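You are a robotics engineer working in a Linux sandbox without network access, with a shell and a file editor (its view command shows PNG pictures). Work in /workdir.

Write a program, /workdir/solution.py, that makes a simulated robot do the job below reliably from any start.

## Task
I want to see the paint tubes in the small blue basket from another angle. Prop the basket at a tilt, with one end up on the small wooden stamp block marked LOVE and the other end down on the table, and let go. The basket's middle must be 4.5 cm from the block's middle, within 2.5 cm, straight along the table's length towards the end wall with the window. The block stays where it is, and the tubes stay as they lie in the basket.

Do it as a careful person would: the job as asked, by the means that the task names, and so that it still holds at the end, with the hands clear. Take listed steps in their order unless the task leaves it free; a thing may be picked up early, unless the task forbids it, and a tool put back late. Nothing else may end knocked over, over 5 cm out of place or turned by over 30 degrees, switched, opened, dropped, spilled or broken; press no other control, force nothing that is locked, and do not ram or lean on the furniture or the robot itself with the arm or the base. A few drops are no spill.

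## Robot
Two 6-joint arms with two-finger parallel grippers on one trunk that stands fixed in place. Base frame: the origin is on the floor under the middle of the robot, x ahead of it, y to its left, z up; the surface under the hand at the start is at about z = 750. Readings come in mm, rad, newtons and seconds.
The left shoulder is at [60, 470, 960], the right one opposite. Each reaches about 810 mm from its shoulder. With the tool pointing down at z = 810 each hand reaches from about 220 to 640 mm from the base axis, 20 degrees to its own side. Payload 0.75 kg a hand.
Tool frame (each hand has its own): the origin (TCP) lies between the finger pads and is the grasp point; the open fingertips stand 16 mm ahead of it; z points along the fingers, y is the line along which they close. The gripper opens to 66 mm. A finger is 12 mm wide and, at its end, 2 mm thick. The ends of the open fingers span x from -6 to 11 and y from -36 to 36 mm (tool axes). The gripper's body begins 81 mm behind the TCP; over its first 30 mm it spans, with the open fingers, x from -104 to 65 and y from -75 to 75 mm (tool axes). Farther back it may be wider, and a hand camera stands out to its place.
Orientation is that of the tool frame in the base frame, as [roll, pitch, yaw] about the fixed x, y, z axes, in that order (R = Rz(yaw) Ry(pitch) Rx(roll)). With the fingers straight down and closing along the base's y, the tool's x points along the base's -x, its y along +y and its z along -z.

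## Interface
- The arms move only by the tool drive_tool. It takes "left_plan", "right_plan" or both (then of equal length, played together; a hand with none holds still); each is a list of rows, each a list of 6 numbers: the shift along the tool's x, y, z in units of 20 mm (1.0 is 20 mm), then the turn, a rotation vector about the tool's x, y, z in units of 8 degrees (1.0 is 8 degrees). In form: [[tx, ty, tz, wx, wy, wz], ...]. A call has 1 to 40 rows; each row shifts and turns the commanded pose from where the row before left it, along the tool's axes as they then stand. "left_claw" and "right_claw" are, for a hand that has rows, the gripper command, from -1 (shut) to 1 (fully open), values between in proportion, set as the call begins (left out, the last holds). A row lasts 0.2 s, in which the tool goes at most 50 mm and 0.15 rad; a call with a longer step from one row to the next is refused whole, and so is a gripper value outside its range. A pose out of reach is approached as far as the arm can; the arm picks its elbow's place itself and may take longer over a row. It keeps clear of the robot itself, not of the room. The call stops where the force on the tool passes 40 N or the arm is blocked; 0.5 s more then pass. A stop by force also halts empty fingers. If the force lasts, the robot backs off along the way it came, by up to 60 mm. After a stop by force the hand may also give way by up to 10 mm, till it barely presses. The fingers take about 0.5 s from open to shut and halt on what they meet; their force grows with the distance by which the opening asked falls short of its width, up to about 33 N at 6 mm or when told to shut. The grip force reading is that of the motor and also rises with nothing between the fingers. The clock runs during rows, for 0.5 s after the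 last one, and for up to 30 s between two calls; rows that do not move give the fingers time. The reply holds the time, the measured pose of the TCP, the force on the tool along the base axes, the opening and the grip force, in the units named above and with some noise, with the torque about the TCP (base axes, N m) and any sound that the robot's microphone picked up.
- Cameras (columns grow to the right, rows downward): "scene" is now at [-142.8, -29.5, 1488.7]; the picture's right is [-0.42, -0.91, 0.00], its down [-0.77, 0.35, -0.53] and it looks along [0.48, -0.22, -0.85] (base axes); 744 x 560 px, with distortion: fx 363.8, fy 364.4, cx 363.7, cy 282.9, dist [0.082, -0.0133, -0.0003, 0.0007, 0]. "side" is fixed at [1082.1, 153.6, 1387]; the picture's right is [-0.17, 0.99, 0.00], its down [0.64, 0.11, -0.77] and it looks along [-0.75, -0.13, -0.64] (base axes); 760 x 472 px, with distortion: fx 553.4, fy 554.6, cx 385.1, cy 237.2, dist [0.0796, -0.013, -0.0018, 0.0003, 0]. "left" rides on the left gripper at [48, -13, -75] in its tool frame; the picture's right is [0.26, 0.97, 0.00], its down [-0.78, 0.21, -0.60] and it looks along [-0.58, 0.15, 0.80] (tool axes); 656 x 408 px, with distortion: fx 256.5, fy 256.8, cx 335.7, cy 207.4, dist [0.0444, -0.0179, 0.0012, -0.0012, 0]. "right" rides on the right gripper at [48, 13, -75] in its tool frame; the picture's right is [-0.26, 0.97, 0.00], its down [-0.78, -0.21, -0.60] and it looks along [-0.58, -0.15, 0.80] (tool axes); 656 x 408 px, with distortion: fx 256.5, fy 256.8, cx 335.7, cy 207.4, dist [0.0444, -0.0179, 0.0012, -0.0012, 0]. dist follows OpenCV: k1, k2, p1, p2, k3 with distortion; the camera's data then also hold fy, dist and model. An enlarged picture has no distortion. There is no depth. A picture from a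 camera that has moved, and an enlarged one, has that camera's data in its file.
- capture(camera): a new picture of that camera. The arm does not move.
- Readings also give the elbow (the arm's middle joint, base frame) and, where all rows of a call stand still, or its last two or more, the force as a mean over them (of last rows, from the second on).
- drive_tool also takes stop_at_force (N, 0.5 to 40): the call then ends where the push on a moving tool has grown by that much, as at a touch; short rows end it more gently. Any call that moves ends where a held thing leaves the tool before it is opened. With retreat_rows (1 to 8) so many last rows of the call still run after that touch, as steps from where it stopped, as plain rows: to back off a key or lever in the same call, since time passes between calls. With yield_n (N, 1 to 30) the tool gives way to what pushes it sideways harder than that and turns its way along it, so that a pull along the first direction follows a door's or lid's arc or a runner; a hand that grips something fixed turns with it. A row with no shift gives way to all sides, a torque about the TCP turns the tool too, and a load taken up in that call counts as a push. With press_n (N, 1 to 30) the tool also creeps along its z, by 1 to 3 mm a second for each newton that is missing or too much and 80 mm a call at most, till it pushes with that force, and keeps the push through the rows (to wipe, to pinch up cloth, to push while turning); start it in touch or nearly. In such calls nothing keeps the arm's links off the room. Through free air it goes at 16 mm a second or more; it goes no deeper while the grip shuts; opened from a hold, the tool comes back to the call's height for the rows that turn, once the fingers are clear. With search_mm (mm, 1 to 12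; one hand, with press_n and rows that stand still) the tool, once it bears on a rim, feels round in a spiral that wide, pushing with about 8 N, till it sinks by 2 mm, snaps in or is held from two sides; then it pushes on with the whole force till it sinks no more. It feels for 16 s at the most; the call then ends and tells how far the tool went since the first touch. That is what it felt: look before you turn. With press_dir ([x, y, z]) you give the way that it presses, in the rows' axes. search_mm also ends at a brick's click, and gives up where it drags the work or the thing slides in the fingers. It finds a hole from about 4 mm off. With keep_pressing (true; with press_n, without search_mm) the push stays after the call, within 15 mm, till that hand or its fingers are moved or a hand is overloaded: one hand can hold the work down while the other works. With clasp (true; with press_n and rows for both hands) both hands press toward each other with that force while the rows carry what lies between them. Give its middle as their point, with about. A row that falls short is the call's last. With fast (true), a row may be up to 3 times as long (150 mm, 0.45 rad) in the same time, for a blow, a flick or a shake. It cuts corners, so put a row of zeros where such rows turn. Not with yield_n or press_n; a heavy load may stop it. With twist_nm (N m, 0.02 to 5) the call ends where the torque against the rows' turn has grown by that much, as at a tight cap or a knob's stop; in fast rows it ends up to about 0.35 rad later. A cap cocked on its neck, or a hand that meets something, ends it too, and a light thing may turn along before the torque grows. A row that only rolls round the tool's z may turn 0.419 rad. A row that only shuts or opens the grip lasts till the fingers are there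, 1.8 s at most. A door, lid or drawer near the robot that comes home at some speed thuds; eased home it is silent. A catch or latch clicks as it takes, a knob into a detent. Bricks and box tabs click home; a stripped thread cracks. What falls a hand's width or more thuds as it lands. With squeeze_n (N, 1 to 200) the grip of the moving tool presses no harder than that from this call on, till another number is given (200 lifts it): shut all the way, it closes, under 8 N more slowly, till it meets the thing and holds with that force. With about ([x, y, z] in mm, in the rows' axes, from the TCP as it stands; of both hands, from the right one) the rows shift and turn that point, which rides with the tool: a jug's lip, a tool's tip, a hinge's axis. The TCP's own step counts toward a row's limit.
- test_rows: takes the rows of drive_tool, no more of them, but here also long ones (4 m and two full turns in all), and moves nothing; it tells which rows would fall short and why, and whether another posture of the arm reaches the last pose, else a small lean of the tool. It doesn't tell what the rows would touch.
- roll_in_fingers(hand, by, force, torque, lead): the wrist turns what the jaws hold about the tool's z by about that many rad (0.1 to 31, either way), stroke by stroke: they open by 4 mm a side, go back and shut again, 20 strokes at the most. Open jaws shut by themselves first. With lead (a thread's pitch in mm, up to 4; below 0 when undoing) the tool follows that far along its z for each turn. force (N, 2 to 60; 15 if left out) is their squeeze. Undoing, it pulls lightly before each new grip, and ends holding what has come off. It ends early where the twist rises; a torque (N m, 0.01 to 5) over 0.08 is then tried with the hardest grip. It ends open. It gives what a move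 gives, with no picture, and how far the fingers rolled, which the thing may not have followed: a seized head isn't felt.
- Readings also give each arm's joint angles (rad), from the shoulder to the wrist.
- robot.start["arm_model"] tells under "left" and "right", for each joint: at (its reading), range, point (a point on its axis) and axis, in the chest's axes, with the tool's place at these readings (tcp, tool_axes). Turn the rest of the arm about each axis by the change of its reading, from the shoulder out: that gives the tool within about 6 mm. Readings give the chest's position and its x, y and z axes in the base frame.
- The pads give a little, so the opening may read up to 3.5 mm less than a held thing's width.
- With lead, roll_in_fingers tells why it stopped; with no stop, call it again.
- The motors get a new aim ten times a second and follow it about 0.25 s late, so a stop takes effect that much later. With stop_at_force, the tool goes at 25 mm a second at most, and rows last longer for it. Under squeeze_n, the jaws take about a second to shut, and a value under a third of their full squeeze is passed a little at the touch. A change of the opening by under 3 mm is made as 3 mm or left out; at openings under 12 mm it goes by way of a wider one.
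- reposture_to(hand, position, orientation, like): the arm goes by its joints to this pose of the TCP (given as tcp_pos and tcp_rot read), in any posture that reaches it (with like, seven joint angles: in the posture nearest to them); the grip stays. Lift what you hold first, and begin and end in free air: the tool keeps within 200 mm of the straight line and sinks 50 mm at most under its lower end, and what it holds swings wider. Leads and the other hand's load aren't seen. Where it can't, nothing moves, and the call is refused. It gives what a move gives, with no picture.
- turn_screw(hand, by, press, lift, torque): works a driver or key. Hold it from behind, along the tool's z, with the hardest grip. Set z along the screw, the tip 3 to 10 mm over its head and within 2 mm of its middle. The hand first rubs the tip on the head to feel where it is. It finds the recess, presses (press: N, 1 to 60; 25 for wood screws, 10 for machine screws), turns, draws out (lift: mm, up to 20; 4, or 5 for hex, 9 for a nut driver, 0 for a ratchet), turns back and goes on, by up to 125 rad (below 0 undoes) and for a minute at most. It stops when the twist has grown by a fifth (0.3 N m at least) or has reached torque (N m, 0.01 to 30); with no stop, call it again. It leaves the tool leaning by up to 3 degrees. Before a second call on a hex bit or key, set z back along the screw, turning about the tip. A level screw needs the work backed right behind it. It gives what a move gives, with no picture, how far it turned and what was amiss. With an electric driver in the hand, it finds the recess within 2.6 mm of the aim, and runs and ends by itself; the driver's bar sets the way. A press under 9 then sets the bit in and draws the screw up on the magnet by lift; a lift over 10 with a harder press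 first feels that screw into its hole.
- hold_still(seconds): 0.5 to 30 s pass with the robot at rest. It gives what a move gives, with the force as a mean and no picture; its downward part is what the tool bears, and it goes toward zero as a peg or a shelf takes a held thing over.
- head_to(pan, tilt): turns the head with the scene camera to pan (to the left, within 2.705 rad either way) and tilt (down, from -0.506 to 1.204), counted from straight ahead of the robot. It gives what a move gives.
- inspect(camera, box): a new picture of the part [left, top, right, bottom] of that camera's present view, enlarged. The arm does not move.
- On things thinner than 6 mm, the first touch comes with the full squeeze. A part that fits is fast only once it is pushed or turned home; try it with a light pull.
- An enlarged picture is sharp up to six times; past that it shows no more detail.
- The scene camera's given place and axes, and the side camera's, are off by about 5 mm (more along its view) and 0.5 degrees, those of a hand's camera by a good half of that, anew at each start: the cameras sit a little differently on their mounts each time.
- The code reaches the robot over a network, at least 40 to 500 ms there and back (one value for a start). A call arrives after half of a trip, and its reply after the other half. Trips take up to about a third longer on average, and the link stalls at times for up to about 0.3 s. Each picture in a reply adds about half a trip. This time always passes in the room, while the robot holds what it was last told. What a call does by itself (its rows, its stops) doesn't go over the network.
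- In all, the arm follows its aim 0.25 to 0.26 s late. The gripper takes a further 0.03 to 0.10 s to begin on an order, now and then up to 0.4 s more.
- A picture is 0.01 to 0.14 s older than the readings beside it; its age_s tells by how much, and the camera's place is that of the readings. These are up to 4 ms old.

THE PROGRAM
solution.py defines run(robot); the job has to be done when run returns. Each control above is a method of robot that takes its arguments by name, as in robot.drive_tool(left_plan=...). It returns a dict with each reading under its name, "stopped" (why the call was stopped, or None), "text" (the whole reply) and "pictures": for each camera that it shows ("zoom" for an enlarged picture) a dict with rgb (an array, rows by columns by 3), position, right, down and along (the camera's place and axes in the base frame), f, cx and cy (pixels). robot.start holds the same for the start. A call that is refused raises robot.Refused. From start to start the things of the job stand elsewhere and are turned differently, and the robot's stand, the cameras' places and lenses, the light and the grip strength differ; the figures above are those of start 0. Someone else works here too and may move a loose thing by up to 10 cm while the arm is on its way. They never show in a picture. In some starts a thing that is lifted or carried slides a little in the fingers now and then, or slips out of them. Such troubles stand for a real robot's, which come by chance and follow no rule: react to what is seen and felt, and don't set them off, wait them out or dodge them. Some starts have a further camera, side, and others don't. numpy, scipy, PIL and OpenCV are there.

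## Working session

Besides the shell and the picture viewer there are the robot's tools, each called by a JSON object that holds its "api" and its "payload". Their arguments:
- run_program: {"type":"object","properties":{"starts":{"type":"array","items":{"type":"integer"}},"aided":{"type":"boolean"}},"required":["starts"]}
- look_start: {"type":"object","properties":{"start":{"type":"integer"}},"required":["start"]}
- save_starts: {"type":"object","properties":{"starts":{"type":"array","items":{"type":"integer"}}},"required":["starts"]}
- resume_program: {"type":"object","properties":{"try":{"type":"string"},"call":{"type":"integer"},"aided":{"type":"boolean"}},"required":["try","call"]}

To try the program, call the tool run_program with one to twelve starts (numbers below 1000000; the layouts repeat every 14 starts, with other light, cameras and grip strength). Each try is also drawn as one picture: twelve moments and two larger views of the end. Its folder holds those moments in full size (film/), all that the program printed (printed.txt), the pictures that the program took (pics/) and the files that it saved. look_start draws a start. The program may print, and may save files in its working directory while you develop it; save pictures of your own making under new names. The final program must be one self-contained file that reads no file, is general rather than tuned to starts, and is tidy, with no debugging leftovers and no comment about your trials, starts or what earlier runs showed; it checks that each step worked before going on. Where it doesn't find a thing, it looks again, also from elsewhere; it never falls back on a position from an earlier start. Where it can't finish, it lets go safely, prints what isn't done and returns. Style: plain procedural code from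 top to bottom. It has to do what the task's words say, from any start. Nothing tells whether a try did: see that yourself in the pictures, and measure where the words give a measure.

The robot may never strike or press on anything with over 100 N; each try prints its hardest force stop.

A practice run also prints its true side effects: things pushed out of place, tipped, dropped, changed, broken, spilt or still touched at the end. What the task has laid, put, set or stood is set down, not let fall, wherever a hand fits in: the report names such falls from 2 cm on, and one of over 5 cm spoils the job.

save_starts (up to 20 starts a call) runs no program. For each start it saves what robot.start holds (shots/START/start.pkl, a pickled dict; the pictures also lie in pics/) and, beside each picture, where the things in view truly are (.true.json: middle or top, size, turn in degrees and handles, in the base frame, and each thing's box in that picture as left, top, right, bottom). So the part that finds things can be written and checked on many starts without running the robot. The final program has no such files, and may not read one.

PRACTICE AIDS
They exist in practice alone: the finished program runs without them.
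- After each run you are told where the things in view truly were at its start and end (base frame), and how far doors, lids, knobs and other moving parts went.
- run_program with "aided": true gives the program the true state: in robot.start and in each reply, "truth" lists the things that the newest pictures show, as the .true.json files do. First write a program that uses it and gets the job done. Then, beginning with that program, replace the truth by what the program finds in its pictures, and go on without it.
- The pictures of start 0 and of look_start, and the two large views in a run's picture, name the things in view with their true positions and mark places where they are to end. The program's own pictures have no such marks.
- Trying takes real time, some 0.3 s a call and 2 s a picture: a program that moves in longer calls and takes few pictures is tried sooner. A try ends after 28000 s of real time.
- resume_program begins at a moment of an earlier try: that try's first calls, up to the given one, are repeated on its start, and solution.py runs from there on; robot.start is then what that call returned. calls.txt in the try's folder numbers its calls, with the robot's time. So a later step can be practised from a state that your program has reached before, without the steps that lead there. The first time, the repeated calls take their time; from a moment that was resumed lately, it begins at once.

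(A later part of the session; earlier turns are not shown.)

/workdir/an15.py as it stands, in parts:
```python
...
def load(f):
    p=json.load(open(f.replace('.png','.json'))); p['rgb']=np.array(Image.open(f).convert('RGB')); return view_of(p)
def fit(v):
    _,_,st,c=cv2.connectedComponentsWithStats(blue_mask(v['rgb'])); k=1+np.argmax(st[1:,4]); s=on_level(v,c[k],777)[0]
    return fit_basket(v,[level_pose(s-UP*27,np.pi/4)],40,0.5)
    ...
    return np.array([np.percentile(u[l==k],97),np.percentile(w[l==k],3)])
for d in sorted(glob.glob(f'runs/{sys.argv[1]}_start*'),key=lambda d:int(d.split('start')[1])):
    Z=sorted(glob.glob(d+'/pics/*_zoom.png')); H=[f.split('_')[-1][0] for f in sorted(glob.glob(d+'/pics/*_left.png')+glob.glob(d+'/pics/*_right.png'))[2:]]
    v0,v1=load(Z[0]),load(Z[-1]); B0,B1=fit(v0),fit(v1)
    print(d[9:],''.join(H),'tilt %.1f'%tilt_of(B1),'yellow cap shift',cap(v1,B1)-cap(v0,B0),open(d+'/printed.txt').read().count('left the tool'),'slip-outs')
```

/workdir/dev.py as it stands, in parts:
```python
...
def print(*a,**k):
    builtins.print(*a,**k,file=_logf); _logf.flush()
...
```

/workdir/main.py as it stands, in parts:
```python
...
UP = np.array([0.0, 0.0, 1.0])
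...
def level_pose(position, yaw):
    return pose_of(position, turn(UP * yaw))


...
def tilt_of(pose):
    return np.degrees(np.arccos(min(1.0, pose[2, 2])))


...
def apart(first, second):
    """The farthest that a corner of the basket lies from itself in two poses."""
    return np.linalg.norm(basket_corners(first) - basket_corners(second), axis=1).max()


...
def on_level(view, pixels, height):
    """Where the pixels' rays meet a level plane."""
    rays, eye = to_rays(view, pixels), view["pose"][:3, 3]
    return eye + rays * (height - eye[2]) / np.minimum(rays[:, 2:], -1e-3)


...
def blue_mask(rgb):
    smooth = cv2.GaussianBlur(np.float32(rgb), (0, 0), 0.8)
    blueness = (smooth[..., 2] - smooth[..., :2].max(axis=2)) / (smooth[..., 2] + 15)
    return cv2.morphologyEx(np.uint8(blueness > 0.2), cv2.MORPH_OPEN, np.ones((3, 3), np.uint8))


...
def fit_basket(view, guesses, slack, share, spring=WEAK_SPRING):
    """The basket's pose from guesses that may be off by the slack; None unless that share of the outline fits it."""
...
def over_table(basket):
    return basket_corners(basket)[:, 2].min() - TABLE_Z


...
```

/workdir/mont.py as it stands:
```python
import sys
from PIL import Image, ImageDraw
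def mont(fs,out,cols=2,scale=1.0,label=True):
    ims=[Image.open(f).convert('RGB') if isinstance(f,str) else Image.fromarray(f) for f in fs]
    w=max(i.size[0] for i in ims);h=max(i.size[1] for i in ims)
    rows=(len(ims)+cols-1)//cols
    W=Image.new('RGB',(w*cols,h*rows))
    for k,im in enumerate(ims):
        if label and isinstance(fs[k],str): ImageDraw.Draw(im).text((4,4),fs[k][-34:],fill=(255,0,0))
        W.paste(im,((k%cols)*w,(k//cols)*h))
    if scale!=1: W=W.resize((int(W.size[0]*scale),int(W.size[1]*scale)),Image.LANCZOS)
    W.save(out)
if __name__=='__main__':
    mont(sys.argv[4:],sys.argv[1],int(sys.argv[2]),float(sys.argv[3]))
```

{"api": "run_program", "payload": {"starts": [112,113,4718,52361,90417,133702,275059,480016,613388,777123,864205,991274]}}

```text
start 112: the program ran to its end; ended at 254 s after 209 calls; force stops 0; side effects: none; picture: runs/017_start112/film.png
truly, at the start (base frame, mm): small basket middle [627.0, 152.0, 789.0], turned -45.0 degrees; craft table top [467.0, -325.0, 750.0], turned -45.0 degrees; rubber stamp middle [412.0, -82.0, 762.0], turned -45.0 degrees; paint tube middle [607.0, 174.0, 767.0], turned -45.0 degrees; paint tube middle [639.0, 142.0, 767.0], turned -45.0 degrees
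truly, at the end (base frame, mm): small basket middle [448.0, -52.0, 807.0], turned -46.0 degrees; craft table top [467.0, -325.0, 750.0], turned -45.0 degrees; plain card middle [410.0, -438.0, 750.0], turned -135.0 degrees; badge back middle [467.0, -339.0, 753.0], turned -135.0 degrees; gift tag middle [308.0, -513.0, 751.0], turned -135.0 degrees; badge back middle [509.0, -382.0, 753.0], turned -135.0 degrees; badge front middle [523.0, -283.0, 754.0], turned -135.0 degrees; rubber stamp middle [412.0, -82.0, 762.0], turned -45.0 degrees; badge front middle [566.0, -325.0, 754.0], turned -135.0 degrees; badge back middle [552.0, -424.0, 753.0], turned -135.0 degrees; gift tag middle [386.0, -590.0, 751.0], turned -135.0 degrees; paint tube middle [462.0, -70.0, 785.0], turned -49.0 degrees
The basket is propped on the block.

start 113: the program ran to its end; ended at 143 s after 91 calls; force stops 0; side effects: none; picture: runs/017_start113/film.png
truly, at the start (base frame, mm): small basket middle [562.0, 63.0, 789.0], turned -45.0 degrees; craft table top [538.0, -325.0, 750.0], turned -45.0 degrees; rubber stamp middle [442.0, -126.0, 762.0], turned -45.0 degrees; paint tube middle [542.0, 85.0, 767.0], turned -45.0 degrees; paint tube middle [574.0, 53.0, 767.0], turned -45.0 degrees; badge back middle [538.0, -339.0, 753.0], turned -135.0 degrees
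truly, at the end (base frame, mm): small basket middle [480.0, -94.0, 807.0], turned -45.0 degrees; craft table top [538.0, -325.0, 750.0], turned -45.0 degrees; gift tag middle [379.0, -513.0, 751.0], turned -135.0 degrees; plain card middle [481.0, -438.0, 750.0], turned -135.0 degrees; rubber stamp middle [442.0, -126.0, 762.0], turned -45.0 degrees; badge back middle [538.0, -339.0, 753.0], turned -135.0 degrees; paint tube middle [488.0, -108.0, 785.0], turned -45.0 degrees; paint tube middle [456.0, -76.0, 785.0], turned -45.0 degrees; badge back middle [580.0, -382.0, 753.0], turned -135.0 degrees; badge front middle [594.0, -283.0, 754.0], turned -135.0 degrees
The basket is propped on the block.

start 4718: the program ran to its end; ended at 213 s after 178 calls; force stops 0; side effects: none; picture: runs/017_start4718/film.png
truly, at the start (base frame, mm): small basket middle [627.0, 152.0, 789.0], turned -45.0 degrees; craft table top [467.0, -325.0, 750.0], turned -45.0 degrees; rubber stamp middle [412.0, -82.0, 762.0], turned -45.0 degrees; badge back middle [467.0, -339.0, 753.0], turned -135.0 degrees; badge front middle [523.0, -283.0, 754.0], turned -135.0 degrees
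truly, at the end (base frame, mm): small basket middle [449.0, -50.0, 807.0], turned -46.0 degrees; craft table top [467.0, -325.0, 750.0], turned -45.0 degrees; plain card middle [410.0, -438.0, 750.0], turned -135.0 degrees; badge back middle [467.0, -339.0, 753.0], turned -135.0 degrees; gift tag middle [308.0, -513.0, 751.0], turned -135.0 degrees; badge back middle [509.0, -382.0, 753.0], turned -135.0 degrees; badge front middle [523.0, -283.0, 754.0], turned -135.0 degrees; rubber stamp middle [412.0, -82.0, 762.0], turned -45.0 degrees; badge front middle [566.0, -325.0, 754.0], turned -135.0 degrees; badge back middle [552.0, -424.0, 753.0], turned -135.0 degrees; gift tag middle [386.0, -590.0, 751.0], turned -135.0 degrees; paint tube middle [459.0, -66.0, 785.0], turned -48.0 degrees
The right arm stopped: stopped in row 8 (right hand): the held thing left the tool; the commanded pose is now the measured one
The basket is propped on the block.

start 52361: the program ran to its end; ended at 90 s after 85 calls; force stops 0; side effects: none; picture: runs/017_start52361/film.png
truly, at the start (base frame, mm): small basket middle [562.0, 63.0, 789.0], turned -45.0 degrees; craft table top [537.0, -325.0, 750.0], turned -45.0 degrees; paint tube middle [542.0, 85.0, 767.0], turned -45.0 degrees; paint tube middle [574.0, 52.0, 767.0], turned -45.0 degrees; rubber stamp middle [442.0, -127.0, 762.0], turned -45.0 degrees; badge back middle [537.0, -339.0, 753.0], turned -135.0 degrees; badge front middle [594.0, -283.0, 754.0], turned -135.0 degrees
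truly, at the end (base frame, mm): small basket middle [480.0, -96.0, 807.0], turned -45.0 degrees; craft table top [537.0, -325.0, 750.0], turned -45.0 degrees; gift tag middle [378.0, -513.0, 751.0], turned -135.0 degrees; plain card middle [481.0, -438.0, 750.0], turned -135.0 degrees; rubber stamp middle [442.0, -127.0, 762.0], turned -45.0 degrees; badge back middle [537.0, -339.0, 753.0], turned -135.0 degrees; paint tube middle [489.0, -109.0, 785.0], turned -45.0 degrees; paint tube middle [456.0, -76.0, 785.0], turned -45.0 degrees; badge back middle [580.0, -382.0, 753.0], turned -135.0 degrees; badge front middle [594.0, -283.0, 754.0], turned -135.0 degrees
The basket is propped on the block.

start 90417: the program ran to its end; ended at 128 s after 99 calls; force stops 0; side effects: none; picture: runs/017_start90417/film.png
truly, at the start (base frame, mm): small basket middle [601.0, 162.0, 789.0], turned -45.0 degrees; craft table top [467.0, -325.0, 750.0], turned -45.0 degrees; rubber stamp middle [435.0, -115.0, 762.0], turned -45.0 degrees; paint tube middle [580.0, 184.0, 767.0], turned -45.0 degrees; badge front middle [523.0, -283.0, 754.0], turned -135.0 degrees; paint tube middle [612.0, 151.0, 767.0], turned -45.0 degrees; badge back middle [467.0, -339.0, 753.0], turned -135.0 degrees; gift box lid middle [619.0, -202.0, 760.0], turned -135.0 degrees; badge front middle [566.0, -325.0, 754.0], turned -135.0 degrees; badge back middle [509.0, -382.0, 753.0], turned -135.0 degrees; wooden plaque middle [693.0, -106.0, 756.0], turned -135.0 degrees; plain card middle [410.0, -438.0, 750.0], turned -135.0 degrees; wooden rosette middle [672.0, -262.0, 754.0], turned -135.0 degrees
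truly, at the end (base frame, mm): small basket middle [472.0, -86.0, 807.0], turned -45.0 degrees; craft table top [467.0, -325.0, 750.0], turned -45.0 degrees; plain card middle [410.0, -438.0, 750.0], turned -135.0 degrees; badge back middle [467.0, -339.0, 753.0], turned -135.0 degrees; gift tag middle [308.0, -513.0, 751.0], turned -135.0 degrees; badge back middle [509.0, -382.0, 753.0], turned -135.0 degrees; badge front middle [523.0, -283.0, 754.0], turned -135.0 degrees; rubber stamp middle [435.0, -115.0, 762.0], turned -45.0 degrees; badge front middle [566.0, -325.0, 754.0], turned -135.0 degrees; badge back middle [552.0, -424.0, 753.0], turned -135.0 degrees; gift tag middle [385.0, -590.0, 751.0], turned -135.0 degrees; paint tube middle [479.0, -101.0, 785.0], turned -45.0 degrees; paint tube middle [447.0, -68.0, 785.0], turned -45.0 degrees
The basket is propped on the block.

start 133702: the program ran to its end; ended at 98 s after 97 calls; force stops 0; side effects: none; picture: runs/017_start133702/film.png
truly, at the start (base frame, mm): small basket middle [597.0, 136.0, 789.0], turned -45.0 degrees; craft table top [467.0, -325.0, 750.0], turned -45.0 degrees; rubber stamp middle [412.0, -107.0, 762.0], turned -45.0 degrees; paint tube middle [576.0, 158.0, 767.0], turned -45.0 degrees; paint tube middle [609.0, 125.0, 767.0], turned -45.0 degrees; badge front middle [523.0, -283.0, 754.0], turned -135.0 degrees; badge back middle [467.0, -339.0, 753.0], turned -135.0 degrees; gift box lid middle [619.0, -202.0, 760.0], turned -135.0 degrees; badge front middle [566.0, -325.0, 754.0], turned -135.0 degrees; badge back middle [509.0, -382.0, 753.0], turned -135.0 degrees; wooden plaque middle [693.0, -106.0, 756.0], turned -135.0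 degrees
truly, at the end (base frame, mm): small basket middle [447.0, -79.0, 808.0], turned -45.0 degrees; craft table top [467.0, -325.0, 750.0], turned -45.0 degrees; plain card middle [410.0, -438.0, 750.0], turned -135.0 degrees; badge back middle [467.0, -339.0, 753.0], turned -135.0 degrees; gift tag middle [308.0, -513.0, 751.0], turned -135.0 degrees; badge back middle [509.0, -382.0, 753.0], turned -135.0 degrees; badge front middle [523.0, -283.0, 754.0], turned -135.0 degrees; rubber stamp middle [412.0, -107.0, 762.0], turned -45.0 degrees; paint tube middle [456.0, -94.0, 785.0], turned -45.0 degrees; badge front middle [566.0, -325.0, 754.0], turned -135.0 degrees; badge back middle [552.0, -424.0, 753.0], turned -135.0 degrees; paint tube middle [423.0, -61.0, 786.0], turned -45.0 degrees; gift tag middle [385.0, -590.0, 751.0], turned -135.0 degrees
The basket is propped on the block.

start 275059: the program ran to its end; ended at 127 s after 91 calls; force stops 0; side effects: none; picture: runs/017_start275059/film.png
truly, at the start (base frame, mm): small basket middle [562.0, 63.0, 789.0], turned -45.0 degrees; craft table top [537.0, -325.0, 750.0], turned -45.0 degrees; rubber stamp middle [442.0, -127.0, 762.0], turned -45.0 degrees; paint tube middle [542.0, 85.0, 767.0], turned -45.0 degrees; paint tube middle [574.0, 52.0, 767.0], turned -45.0 degrees; badge back middle [537.0, -339.0, 753.0], turned -135.0 degrees; badge front middle [594.0, -283.0, 754.0], turned -135.0 degrees
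truly, at the end (base frame, mm): small basket middle [478.0, -98.0, 808.0], turned -45.0 degrees; craft table top [537.0, -325.0, 750.0], turned -45.0 degrees; gift tag middle [378.0, -513.0, 751.0], turned -135.0 degrees; plain card middle [481.0, -438.0, 750.0], turned -135.0 degrees; rubber stamp middle [442.0, -127.0, 762.0], turned -45.0 degrees; badge back middle [537.0, -339.0, 753.0], turned -135.0 degrees; paint tube middle [486.0, -113.0, 786.0], turned -45.0 degrees; paint tube middle [453.0, -81.0, 786.0], turned -45.0 degrees; badge back middle [580.0, -382.0, 753.0], turned -135.0 degrees; badge front middle [594.0, -283.0, 754.0], turned -135.0 degrees
The basket is propped on the block.

start 480016: the program ran to its end; ended at 91 s after 95 calls; force stops 0; side effects: none; picture: runs/017_start480016/film.png
truly, at the start (base frame, mm): small basket middle [607.0, 130.0, 789.0], turned -45.0 degrees; craft table top [467.0, -325.0, 750.0], turned -45.0 degrees; rubber stamp middle [495.0, -92.0, 762.0], turned -45.0 degrees; badge front middle [523.0, -283.0, 754.0], turned -135.0 degrees; badge back middle [467.0, -339.0, 753.0], turned -135.0 degrees; gift box lid middle [619.0, -202.0, 760.0], turned -135.0 degrees; badge front middle [566.0, -325.0, 754.0], turned -135.0 degrees; badge back middle [509.0, -382.0, 753.0], turned -135.0 degrees; plain card middle [410.0, -438.0, 750.0], turned -135.0 degrees; badge front middle [608.0, -368.0, 754.0], turned -135.0 degrees; badge back middle [552.0, -424.0, 753.0], turned -135.0 degrees; wooden rosette middle [672.0, -262.0, 754.0], turned -135.0 degrees; paint tube middle [586.0, 152.0, 767.0], turned -45.0 degrees; wooden plaque middle [693.0, -106.0, 756.0], turned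 -135.0 degrees; paint tube middle [619.0, 119.0, 767.0], turned -45.0 degrees; gift tag middle [308.0, -513.0, 751.0], turned -135.0 degrees
truly, at the end (base frame, mm): small basket middle [531.0, -60.0, 807.0], turned -45.0 degrees; craft table top [467.0, -325.0, 750.0], turned -45.0 degrees; plain card middle [410.0, -438.0, 750.0], turned -135.0 degrees; badge back middle [467.0, -339.0, 753.0], turned -135.0 degrees; gift tag middle [308.0, -513.0, 751.0], turned -135.0 degrees; badge back middle [509.0, -382.0, 753.0], turned -135.0 degrees; badge front middle [523.0, -283.0, 754.0], turned -135.0 degrees; badge front middle [566.0, -325.0, 754.0], turned -135.0 degrees; badge back middle [552.0, -424.0, 753.0], turned -135.0 degrees; gift tag middle [385.0, -590.0, 751.0], turned -135.0 degrees; rubber stamp middle [495.0, -92.0, 762.0], turned -45.0 degrees
The basket is propped on the block.

start 613388: the program ran to its end; ended at 105 s after 95 calls; force stops 0; side effects: none; picture: runs/017_start613388/film.png
truly, at the start (base frame, mm): small basket middle [611.0, 175.0, 789.0], turned -45.0 degrees; craft table top [467.0, -325.0, 750.0], turned -45.0 degrees; rubber stamp middle [455.0, -118.0, 762.0], turned -45.0 degrees; badge front middle [523.0, -283.0, 754.0], turned -135.0 degrees; badge back middle [467.0, -339.0, 753.0], turned -135.0 degrees; gift box lid middle [619.0, -202.0, 760.0], turned -135.0 degrees; paint tube middle [590.0, 197.0, 767.0], turned -45.0 degrees; badge front middle [566.0, -325.0, 754.0], turned -135.0 degrees; badge back middle [509.0, -382.0, 753.0], turned -135.0 degrees; plain card middle [410.0, -438.0, 750.0], turned -135.0 degrees; paint tube middle [623.0, 165.0, 767.0], turned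 -45.0 degrees
truly, at the end (base frame, mm): small basket middle [494.0, -85.0, 807.0], turned -45.0 degrees; craft table top [467.0, -325.0, 750.0], turned -45.0 degrees; plain card middle [410.0, -438.0, 750.0], turned -135.0 degrees; badge back middle [467.0, -339.0, 753.0], turned -135.0 degrees; gift tag middle [308.0, -513.0, 751.0], turned -135.0 degrees; badge back middle [509.0, -382.0, 753.0], turned -135.0 degrees; badge front middle [523.0, -283.0, 754.0], turned -135.0 degrees; rubber stamp middle [455.0, -118.0, 762.0], turned -45.0 degrees; badge front middle [566.0, -325.0, 754.0], turned -135.0 degrees; badge back middle [552.0, -424.0, 753.0], turned -135.0 degrees; gift tag middle [385.0, -590.0, 751.0], turned -135.0 degrees; paint tube middle [502.0, -100.0, 785.0], turned -45.0 degrees; paint tube middle [469.0, -67.0, 785.0], turned -45.0 degrees
The basket is propped on the block.

start 777123: the program ran to its end; ended at 111 s after 90 calls; force stops 0; side effects: none; picture: runs/017_start777123/film.png
truly, at the start (base frame, mm): small basket middle [536.0, 62.0, 789.0], turned -45.0 degrees; craft table top [431.0, -361.0, 750.0], turned -45.0 degrees; paint tube middle [515.0, 84.0, 767.0], turned -45.0 degrees; paint tube middle [548.0, 52.0, 767.0], turned -45.0 degrees; rubber stamp middle [454.0, -148.0, 762.0], turned -45.0 degrees; badge front middle [488.0, -318.0, 754.0], turned -135.0 degrees; badge back middle [431.0, -375.0, 753.0], turned -135.0 degrees; gift box lid middle [583.0, -237.0, 760.0], turned -135.0 degrees; badge front middle [530.0, -361.0, 754.0], turned -135.0 degrees; badge back middle [474.0, -417.0, 753.0], turned -135.0 degrees; plain card middle [375.0, -474.0, 750.0], turned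 -135.0 degrees; badge front middle [573.0, -403.0, 754.0], turned -135.0 degrees; badge back middle [516.0, -460.0, 753.0], turned -135.0 degrees; wooden rosette middle [636.0, -297.0, 754.0], turned -135.0 degrees; clip box middle [721.0, 269.0, 767.0], turned -45.0 degrees; wooden plaque middle [658.0, -141.0, 756.0], turned -135.0 degrees
truly, at the end (base frame, mm): small basket middle [490.0, -118.0, 807.0], turned -46.0 degrees; craft table top [431.0, -361.0, 750.0], turned -45.0 degrees; badge back middle [431.0, -375.0, 753.0], turned -135.0 degrees; plain card middle [375.0, -474.0, 750.0], turned -135.0 degrees; badge front middle [488.0, -318.0, 754.0], turned -135.0 degrees; badge back middle [474.0, -417.0, 753.0], turned -135.0 degrees; gift tag middle [272.0, -548.0, 751.0], turned -135.0 degrees; rubber stamp middle [454.0, -149.0, 762.0], turned -45.0 degrees; badge front middle [530.0, -361.0, 754.0], turned -135.0 degrees; badge back middle [516.0, -460.0, 753.0], turned -135.0 degrees; paint tube middle [500.0, -132.0, 785.0], turned -45.0 degrees; paint tube middle [467.0, -100.0, 785.0], turned -45.0 degrees; badge front middle [573.0, -403.0, 754.0], turned -135.0 degrees; gift box lid middle [583.0, -237.0, 760.0], turned -135.0 degrees; gift tag middle [350.0, -626.0, 751.0], turned -135.0 degrees
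The basket is propped on the block.

start 864205: the program ran to its end; ended at 145 s after 100 calls; force stops 0; side effects: none; picture: runs/017_start864205/film.png
truly, at the start (base frame, mm): small basket middle [592.0, 85.0, 789.0], turned -45.0 degrees; craft table top [431.0, -361.0, 750.0], turned -45.0 degrees; rubber stamp middle [451.0, -86.0, 762.0], turned -45.0 degrees; badge front middle [488.0, -318.0, 754.0], turned -135.0 degrees; badge back middle [431.0, -375.0, 753.0], turned -135.0 degrees; gift box lid middle [583.0, -237.0, 760.0], turned -135.0 degrees; badge front middle [530.0, -361.0, 754.0], turned -135.0 degrees; paint tube middle [571.0, 107.0, 767.0], turned -45.0 degrees; badge back middle [474.0, -417.0, 753.0], turned -135.0 degrees
truly, at the end (base frame, mm): small basket middle [488.0, -54.0, 807.0], turned -45.0 degrees; craft table top [431.0, -361.0, 750.0], turned -45.0 degrees; badge back middle [431.0, -375.0, 753.0], turned -135.0 degrees; plain card middle [375.0, -474.0, 750.0], turned -135.0 degrees; badge front middle [488.0, -318.0, 754.0], turned -135.0 degrees; badge back middle [474.0, -417.0, 753.0], turned -135.0 degrees; gift tag middle [272.0, -548.0, 751.0], turned -135.0 degrees; badge front middle [530.0, -361.0, 754.0], turned -135.0 degrees; badge back middle [516.0, -460.0, 753.0], turned -135.0 degrees; rubber stamp middle [451.0, -86.0, 762.0], turned -45.0 degrees; badge front middle [573.0, -403.0, 754.0], turned -135.0 degrees; gift box lid middle [583.0, -237.0, 760.0], turned -135.0 degrees; gift tag middle [350.0, -626.0, 751.0], turned -135.0 degrees
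The basket is propped on the block.

start 991274: the program ran to its end; ended at 112 s after 108 calls; force stops 0; side effects: none; picture: runs/017_start991274/film.png
truly, at the start (base frame, mm): small basket middle [637.0, 87.0, 789.0], turned -45.0 degrees; craft table top [467.0, -396.0, 750.0], turned -45.0 degrees; rubber stamp middle [487.0, -126.0, 762.0], turned -45.0 degrees; badge front middle [523.0, -353.0, 754.0], turned -135.0 degrees
truly, at the end (base frame, mm): small basket middle [522.0, -97.0, 807.0], turned -45.0 degrees; craft table top [467.0, -396.0, 750.0], turned -45.0 degrees; badge back middle [467.0, -410.0, 753.0], turned -135.0 degrees; plain card middle [410.0, -509.0, 750.0], turned -135.0 degrees; badge front middle [523.0, -353.0, 754.0], turned -135.0 degrees; badge back middle [509.0, -452.0, 753.0], turned -135.0 degrees; gift tag middle [308.0, -583.0, 751.0], turned -135.0 degrees; rubber stamp middle [487.0, -126.0, 762.0], turned -45.0 degrees; badge front middle [566.0, -396.0, 754.0], turned -135.0 degrees; badge back middle [552.0, -495.0, 753.0], turned -135.0 degrees
The basket is propped on the block.
```

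```bash
cd /workdir && python3 - <<'EOF'
import numpy as np
R={112:([448,-52],[412,-82]),113:([480,-94],[442,-126]),4718:([449,-50],[412,-82]),52361:([480,-96],[442,-127]),90417:([472,-86],[435,-115]),133702:([447,-79],[412,-107]),275059:([478,-98],[442,-127]),480016:([531,-60],[495,-92]),613388:([494,-85],[455,-118]),777123:([490,-118],[454,-149]),864205:([488,-54],[451,-86]),991274:([522,-97],[487,-126])}
a=np.array([1,1])/2**.5;b=np.array([-1,1])/2**.5
for k,(B,s1) in R.items():
    d=np.array(B[:2])-s1; print(k,'along %.1f side %.1f miss %.1f'%(d@a,d@b,np.hypot(d@a-45,d@b)))
EOF
python3 an15.py 017; for d in $(ls -d runs/017_start* | sort -t t -k3 -n); do ls $d/pics/*_zoom.png | tail -1; done > /tmp/l.txt; python3 mont.py m.png 4 0.55 $(cat /tmp/l.txt)
```

```text
112 along 46.7 side -4.2 miss 4.6
113 along 49.5 side -4.2 miss 6.2
4718 along 48.8 side -3.5 miss 5.2
52361 along 48.8 side -4.9 miss 6.2
90417 along 46.7 side -5.7 miss 5.9
133702 along 44.5 side -4.9 miss 5.0
275059 along 46.0 side -4.9 miss 5.0
480016 along 48.1 side -2.8 miss 4.2
613388 along 50.9 side -4.2 miss 7.3
777123 along 47.4 side -3.5 miss 4.3
864205 along 48.8 side -3.5 miss 5.2
991274 along 45.3 side -4.2 miss 4.3
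start112 llllrrrrrrrr tilt 13.0 yellow cap shift [ 2. -8.] 0 slip-outs
start113 llrr tilt 12.8 yellow cap shift [ 0. -0.] 0 slip-outs
start4718 llrrrrrrrr tilt 12.5 yellow cap shift [ 0. -4.] 1 slip-outs
start52361 llrr tilt 12.9 yellow cap shift [ 2. -0.] 0 slip-outs
start90417 llrr tilt 13.2 yellow cap shift [-2. -0.] 0 slip-outsTraceback (most recent call last):
  File "/workdir/an15.py", line 17, in <module>
    print(d[9:],''.join(H),'tilt %.1f'%tilt_of(B1),'yellow cap shift',cap(v1,B1)-cap(v0,B0),open(d+'/printed.txt').read().count('left the tool'),'slip-outs')
                                                                                 ~~~^^^^^^^
  File "/workdir/an15.py", line 10, in cap
    u,w=np.meshgrid(np.arange(-80,80,.5),np.arange(-46,10,.5)); P=to_world(B,np.dstack([u,w,np.full(u.shape,20.)]))
                                                                  ~~~~~~~~^^^^^^^^^^^^^^^^^^^^^^^^^^^^^^^^^^^^^^^^^
  File "/workdir/main.py", line 77, in to_world
    return np.asarray(points) @ pose[:3, :3].T + pose[:3, 3]
                                ~~~~^^^^^^^^
TypeError: 'NoneType' object is not subscriptable
```

View /workdir/m.png

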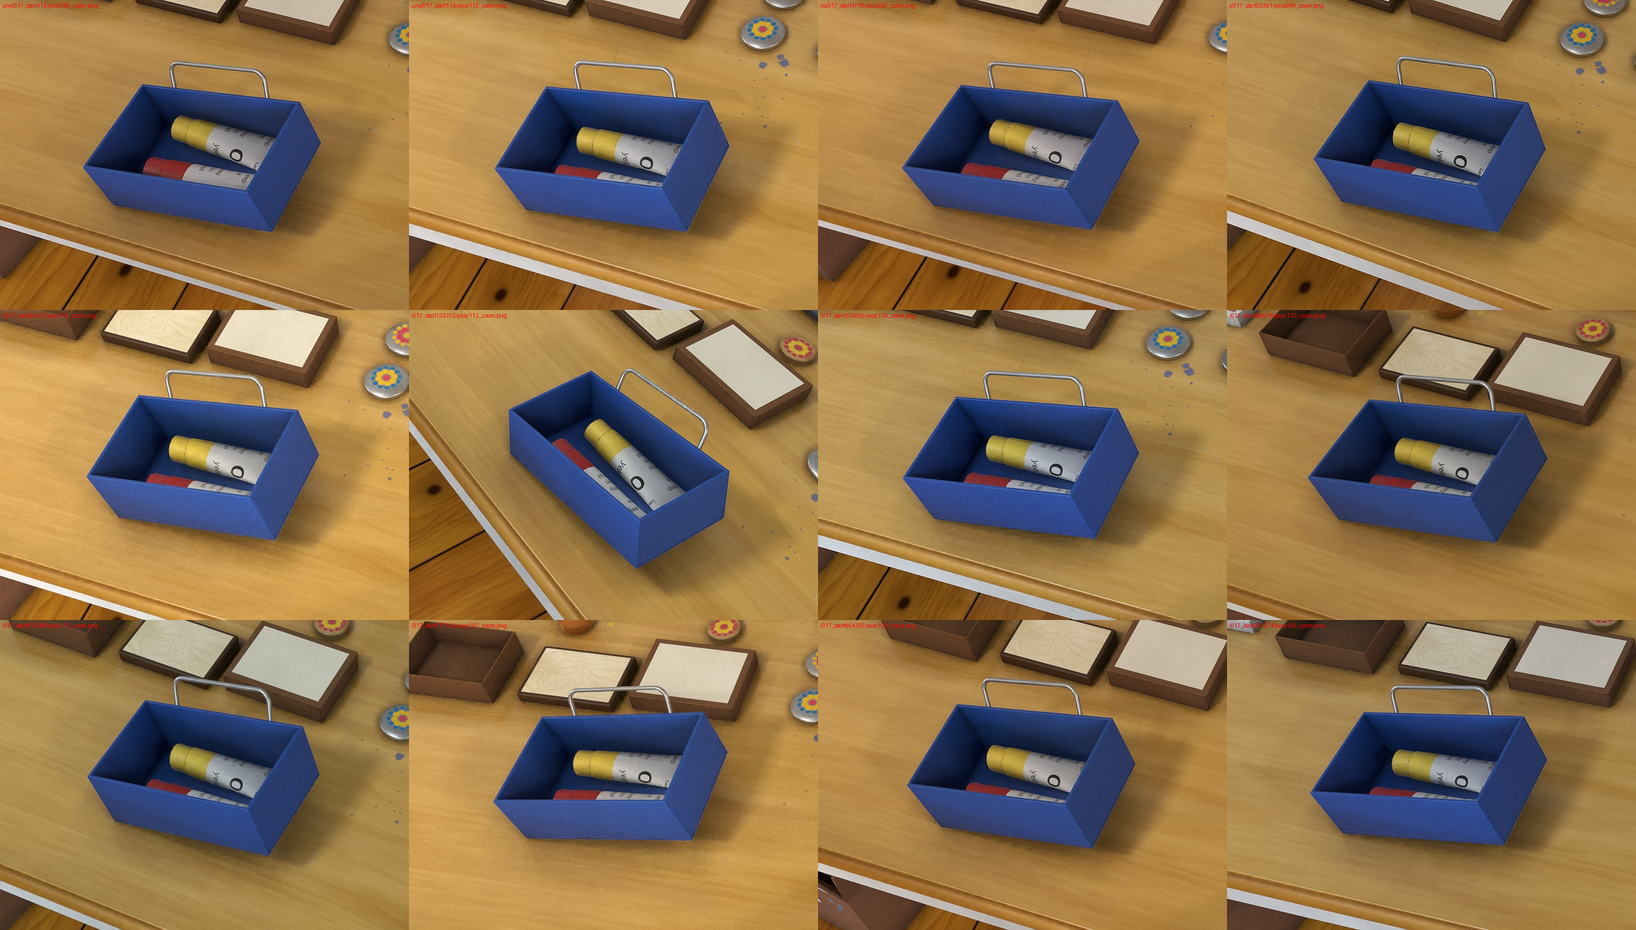

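```bash
cd /workdir && python3 - <<'EOF'
s=open('an15.py').read()
s=s.replace("    v0,v1=load(Z[0]),load(Z[-1]); B0,B1=fit(v0),fit(v1)","    v0=next(v for v in map(load,Z) if blue_mask(v['rgb']).sum()>20000 and fit(v) is not None); v1=load(Z[-1]); B0,B1=fit(v0),fit(v1)")
s=s.replace("for d in sorted(glob","for d in [] if __name__!='__main__' else sorted(glob")
open('an15.py','w').write(s)
EOF
python3 an15.py 017 | tail -7
cat > an16.py <<'EOF'
from an15 import *
d=sys.argv[1]; B=None; last=None
for f in sorted(glob.glob(d+'/pics/*.png')):
    if '000_' in f or 'scene' in f: continue
    if 'zoom' not in f: print(f[-13:]); continue
    v=load(f); c=on_level(v,np.array(v['rgb'].shape[1::-1])/2,790)[0]
    g=([] if B is None else [B])+[level_pose(c-UP*27,np.pi/4)]
    r=fit_basket(v,g,35,0.3) if blue_mask(v['rgb']).sum()>15000 else None
    if r is None: continue
    if B is None or apart(r,B)>2: print(' ',f[-12:-9],r[:3,3],'tilt %.1f low %.0f'%(tilt_of(r),over_table(r)))
    B=r
EOF
python3 an16.py runs/016_start111 | tr '\n' ';' | sed 's/  */ /g' | fold -w 200
```

```text
start133702 llrr tilt 13.1 yellow cap shift [-1. -1.] 0 slip-outs
start275059 llrr tilt 13.0 yellow cap shift [ 0. -2.] 0 slip-outs
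start480016 llrr tilt 13.1 yellow cap shift [ 1. -2.] 0 slip-outs
start613388 llrr tilt 12.7 yellow cap shift [-1. -2.] 0 slip-outs
start777123 llrr tilt 13.3 yellow cap shift [ 3. -2.] 0 slip-outs
start864205 llrr tilt 13.0 yellow cap shift [ 2. -0.] 0 slip-outs
start991274 llrr tilt 13.8 yellow cap shift [2. 0.] 0 slip-outs
 005 [590. 81. 744.] tilt 0.4 low -7;/014_left.png;/017_left.png; 031 [590. 81. 754.] tilt 1.3 low 1; 035 [564. 43. 749.] tilt 3.4 low -5; 038 [563. 44. 751.] tilt 0.6 low 0; 042 [540. 9. 756.] tilt 0
.2 low 6; 047 [537. 9. 746.] tilt 0.2 low -4;063_right.png;066_right.png; 079 [536. 7. 769.] tilt 1.0 low 17; 082 [539. 9. 774.] tilt 0.3 low 23; 086 [508. -22. 757.] tilt 8.9 low -6;098_right.png;101
_right.png; 119 [509. -22. 775.] tilt 8.8 low 12; 123 [482. -63. 763.] tilt 11.3 low -4; 125 [479. -63. 764.] tilt 13.0 low -6; 132 [480. -63. 763.] tilt 12.8 low -6;
```

```bash
cd /workdir && for k in 016_start100 016_start101 016_start103 016_start106 017_start112 017_start4718; do echo "== $k"; python3 an16.py runs/$k | sed -E 's/\[ *([-0-9]+)\. +([-0-9]+)\. +([0-9]+)\.\]/\1,\2,\3/; s/ low.*//; s/.*_(l|r)[a-z]*\.png/\U\1/; s/ tilt /t/' | tr '\n' ';' | sed 's/  */ /g' | fold -w 220; echo; done; cmp main.py solution.py && cmp solution.py runs/017_start112/solution.py && echo same
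```

```text
== 016_start100
 005 594,137,738t0.1;L;L; 030 592,139,748t0.8; 035 566,102,748t0.6; 039 537,65,738t0.2;L;L; 068 538,67,749t0.9; 073 513,27,750t0.3; 077 488,-11,745t0.2; 082 486,-12,743t0.4; 084 486,-13,739t0.2; 091 485,-12,739t0.0;R;R; 
114 484,-12,770t0.9; 119 463,-48,767t9.2; 123 440,-78,771t8.6; 127 440,-81,761t11.4; 130 440,-81,757t12.9;
== 016_start101
 005 601,58,746t0.3;L;L; 032 601,60,754t1.5; 037 580,24,758t1.0; 041 560,-10,755t0.3; 045 560,-11,749t0.5; 048 559,-11,745t0.5;R;R; 083 558,-12,745t0.3;R;R; 102 554,-9,745t0.3; 106 554,-6,780t1.0; 108 552,-9,769t0.6; 111
 554,-12,775t0.2; 115 531,-45,776t8.5; 120 505,-86,777t8.5; 124 505,-87,769t10.9; 126 506,-88,764t12.6;
== 016_start103
 005 595,162,762t0.2;L;L; 028 593,161,763t0.3; 032 595,163,771t1.4; 037 571,121,762t0.2;L;L; 071 570,121,769t1.0; 073 571,121,776t0.6; 078 549,80,777t0.5; 082 526,39,777t0.4; 087 500,1,772t0.7; 091 502,-1,770t0.3; 093 50
3,-2,762t0.3;R;R; 122 500,1,762t0.3; 127 500,2,793t0.7; 131 480,-44,793t9.3; 136 461,-86,796t9.4; 137 459,-86,797t9.0; 140 457,-87,786t11.6; 142 458,-88,782t12.8;
== 016_start106
 005 688,173,749t0.3;L;L; 032 689,174,755t1.0; 034 689,179,758t1.3; 037 688,174,761t0.9; 042 658,138,750t1.2; 044 660,140,750t1.3; 046 662,140,750t1.2; 049 664,140,750t1.1; 051 665,140,750t0.7;L;L; 084 664,143,751t1.4; 0
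86 664,141,755t1.0; 089 665,141,757t1.0; 093 641,94,757t0.9; 098 613,48,756t1.1; 100 611,47,753t1.5; 103 613,44,758t0.7; 108 588,0,753t1.8; 110 589,-4,758t1.1; 114 590,-4,752t2.0; 117 590,-2,749t0.9;R;R; 142 586,1,747t0.
6; 147 584,-1,776t1.0; 151 556,-35,776t8.1; 155 520,-66,780t8.3; 160 517,-71,768t11.7; 162 517,-70,767t13.1;
== 017_start112
 005 623,166,738t0.1;L;L; 028 622,164,738t0.2; 033 622,166,744t1.2; 035 624,166,751t0.8; 040 593,127,737t0.1;L;L; 069 595,127,748t1.6; 074 562,92,748t0.9; 078 529,53,750t0.1; 083 496,16,749t0.4; 087 493,17,741t0.3; 089 4
93,18,737t0.3;R;R; 118 490,21,737t0.3; 122 488,21,740t3.1; 125 488,21,738t0.1;R;R; 154 483,22,740t2.3; 157 484,23,738t0.2;R;R; 188 481,21,746t1.7; 190 482,21,738t0.2;R;R; 217 482,22,768t0.8; 222 463,-12,770t8.7; 226 441,
-43,769t8.5; 230 440,-48,758t11.7; 232 440,-48,757t12.9;
== 017_start4718
 005 626,167,753t0.4;L;L; 031 624,169,761t1.5; 034 627,169,761t0.9; 038 596,130,765t0.2; 043 562,94,765t0.8; 047 529,57,765t0.5; 052 497,19,765t0.2; 056 496,18,761t0.5; 058 496,19,752t0.4; 065 495,19,752t0.4;R;R; 085 494
,20,753t0.4; 090 490,19,758t4.4; 092 493,18,752t0.4;R;R; 118 494,17,753t0.4; 122 492,15,760t2.4; 124 492,14,752t0.4;R;R; 161 495,11,752t0.4;R;R; 185 495,11,783t1.0; 189 469,-19,784t8.8; 193 442,-41,782t8.4; 198 441,-43,7
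73t11.1; 200 442,-43,770t12.4;
same
```

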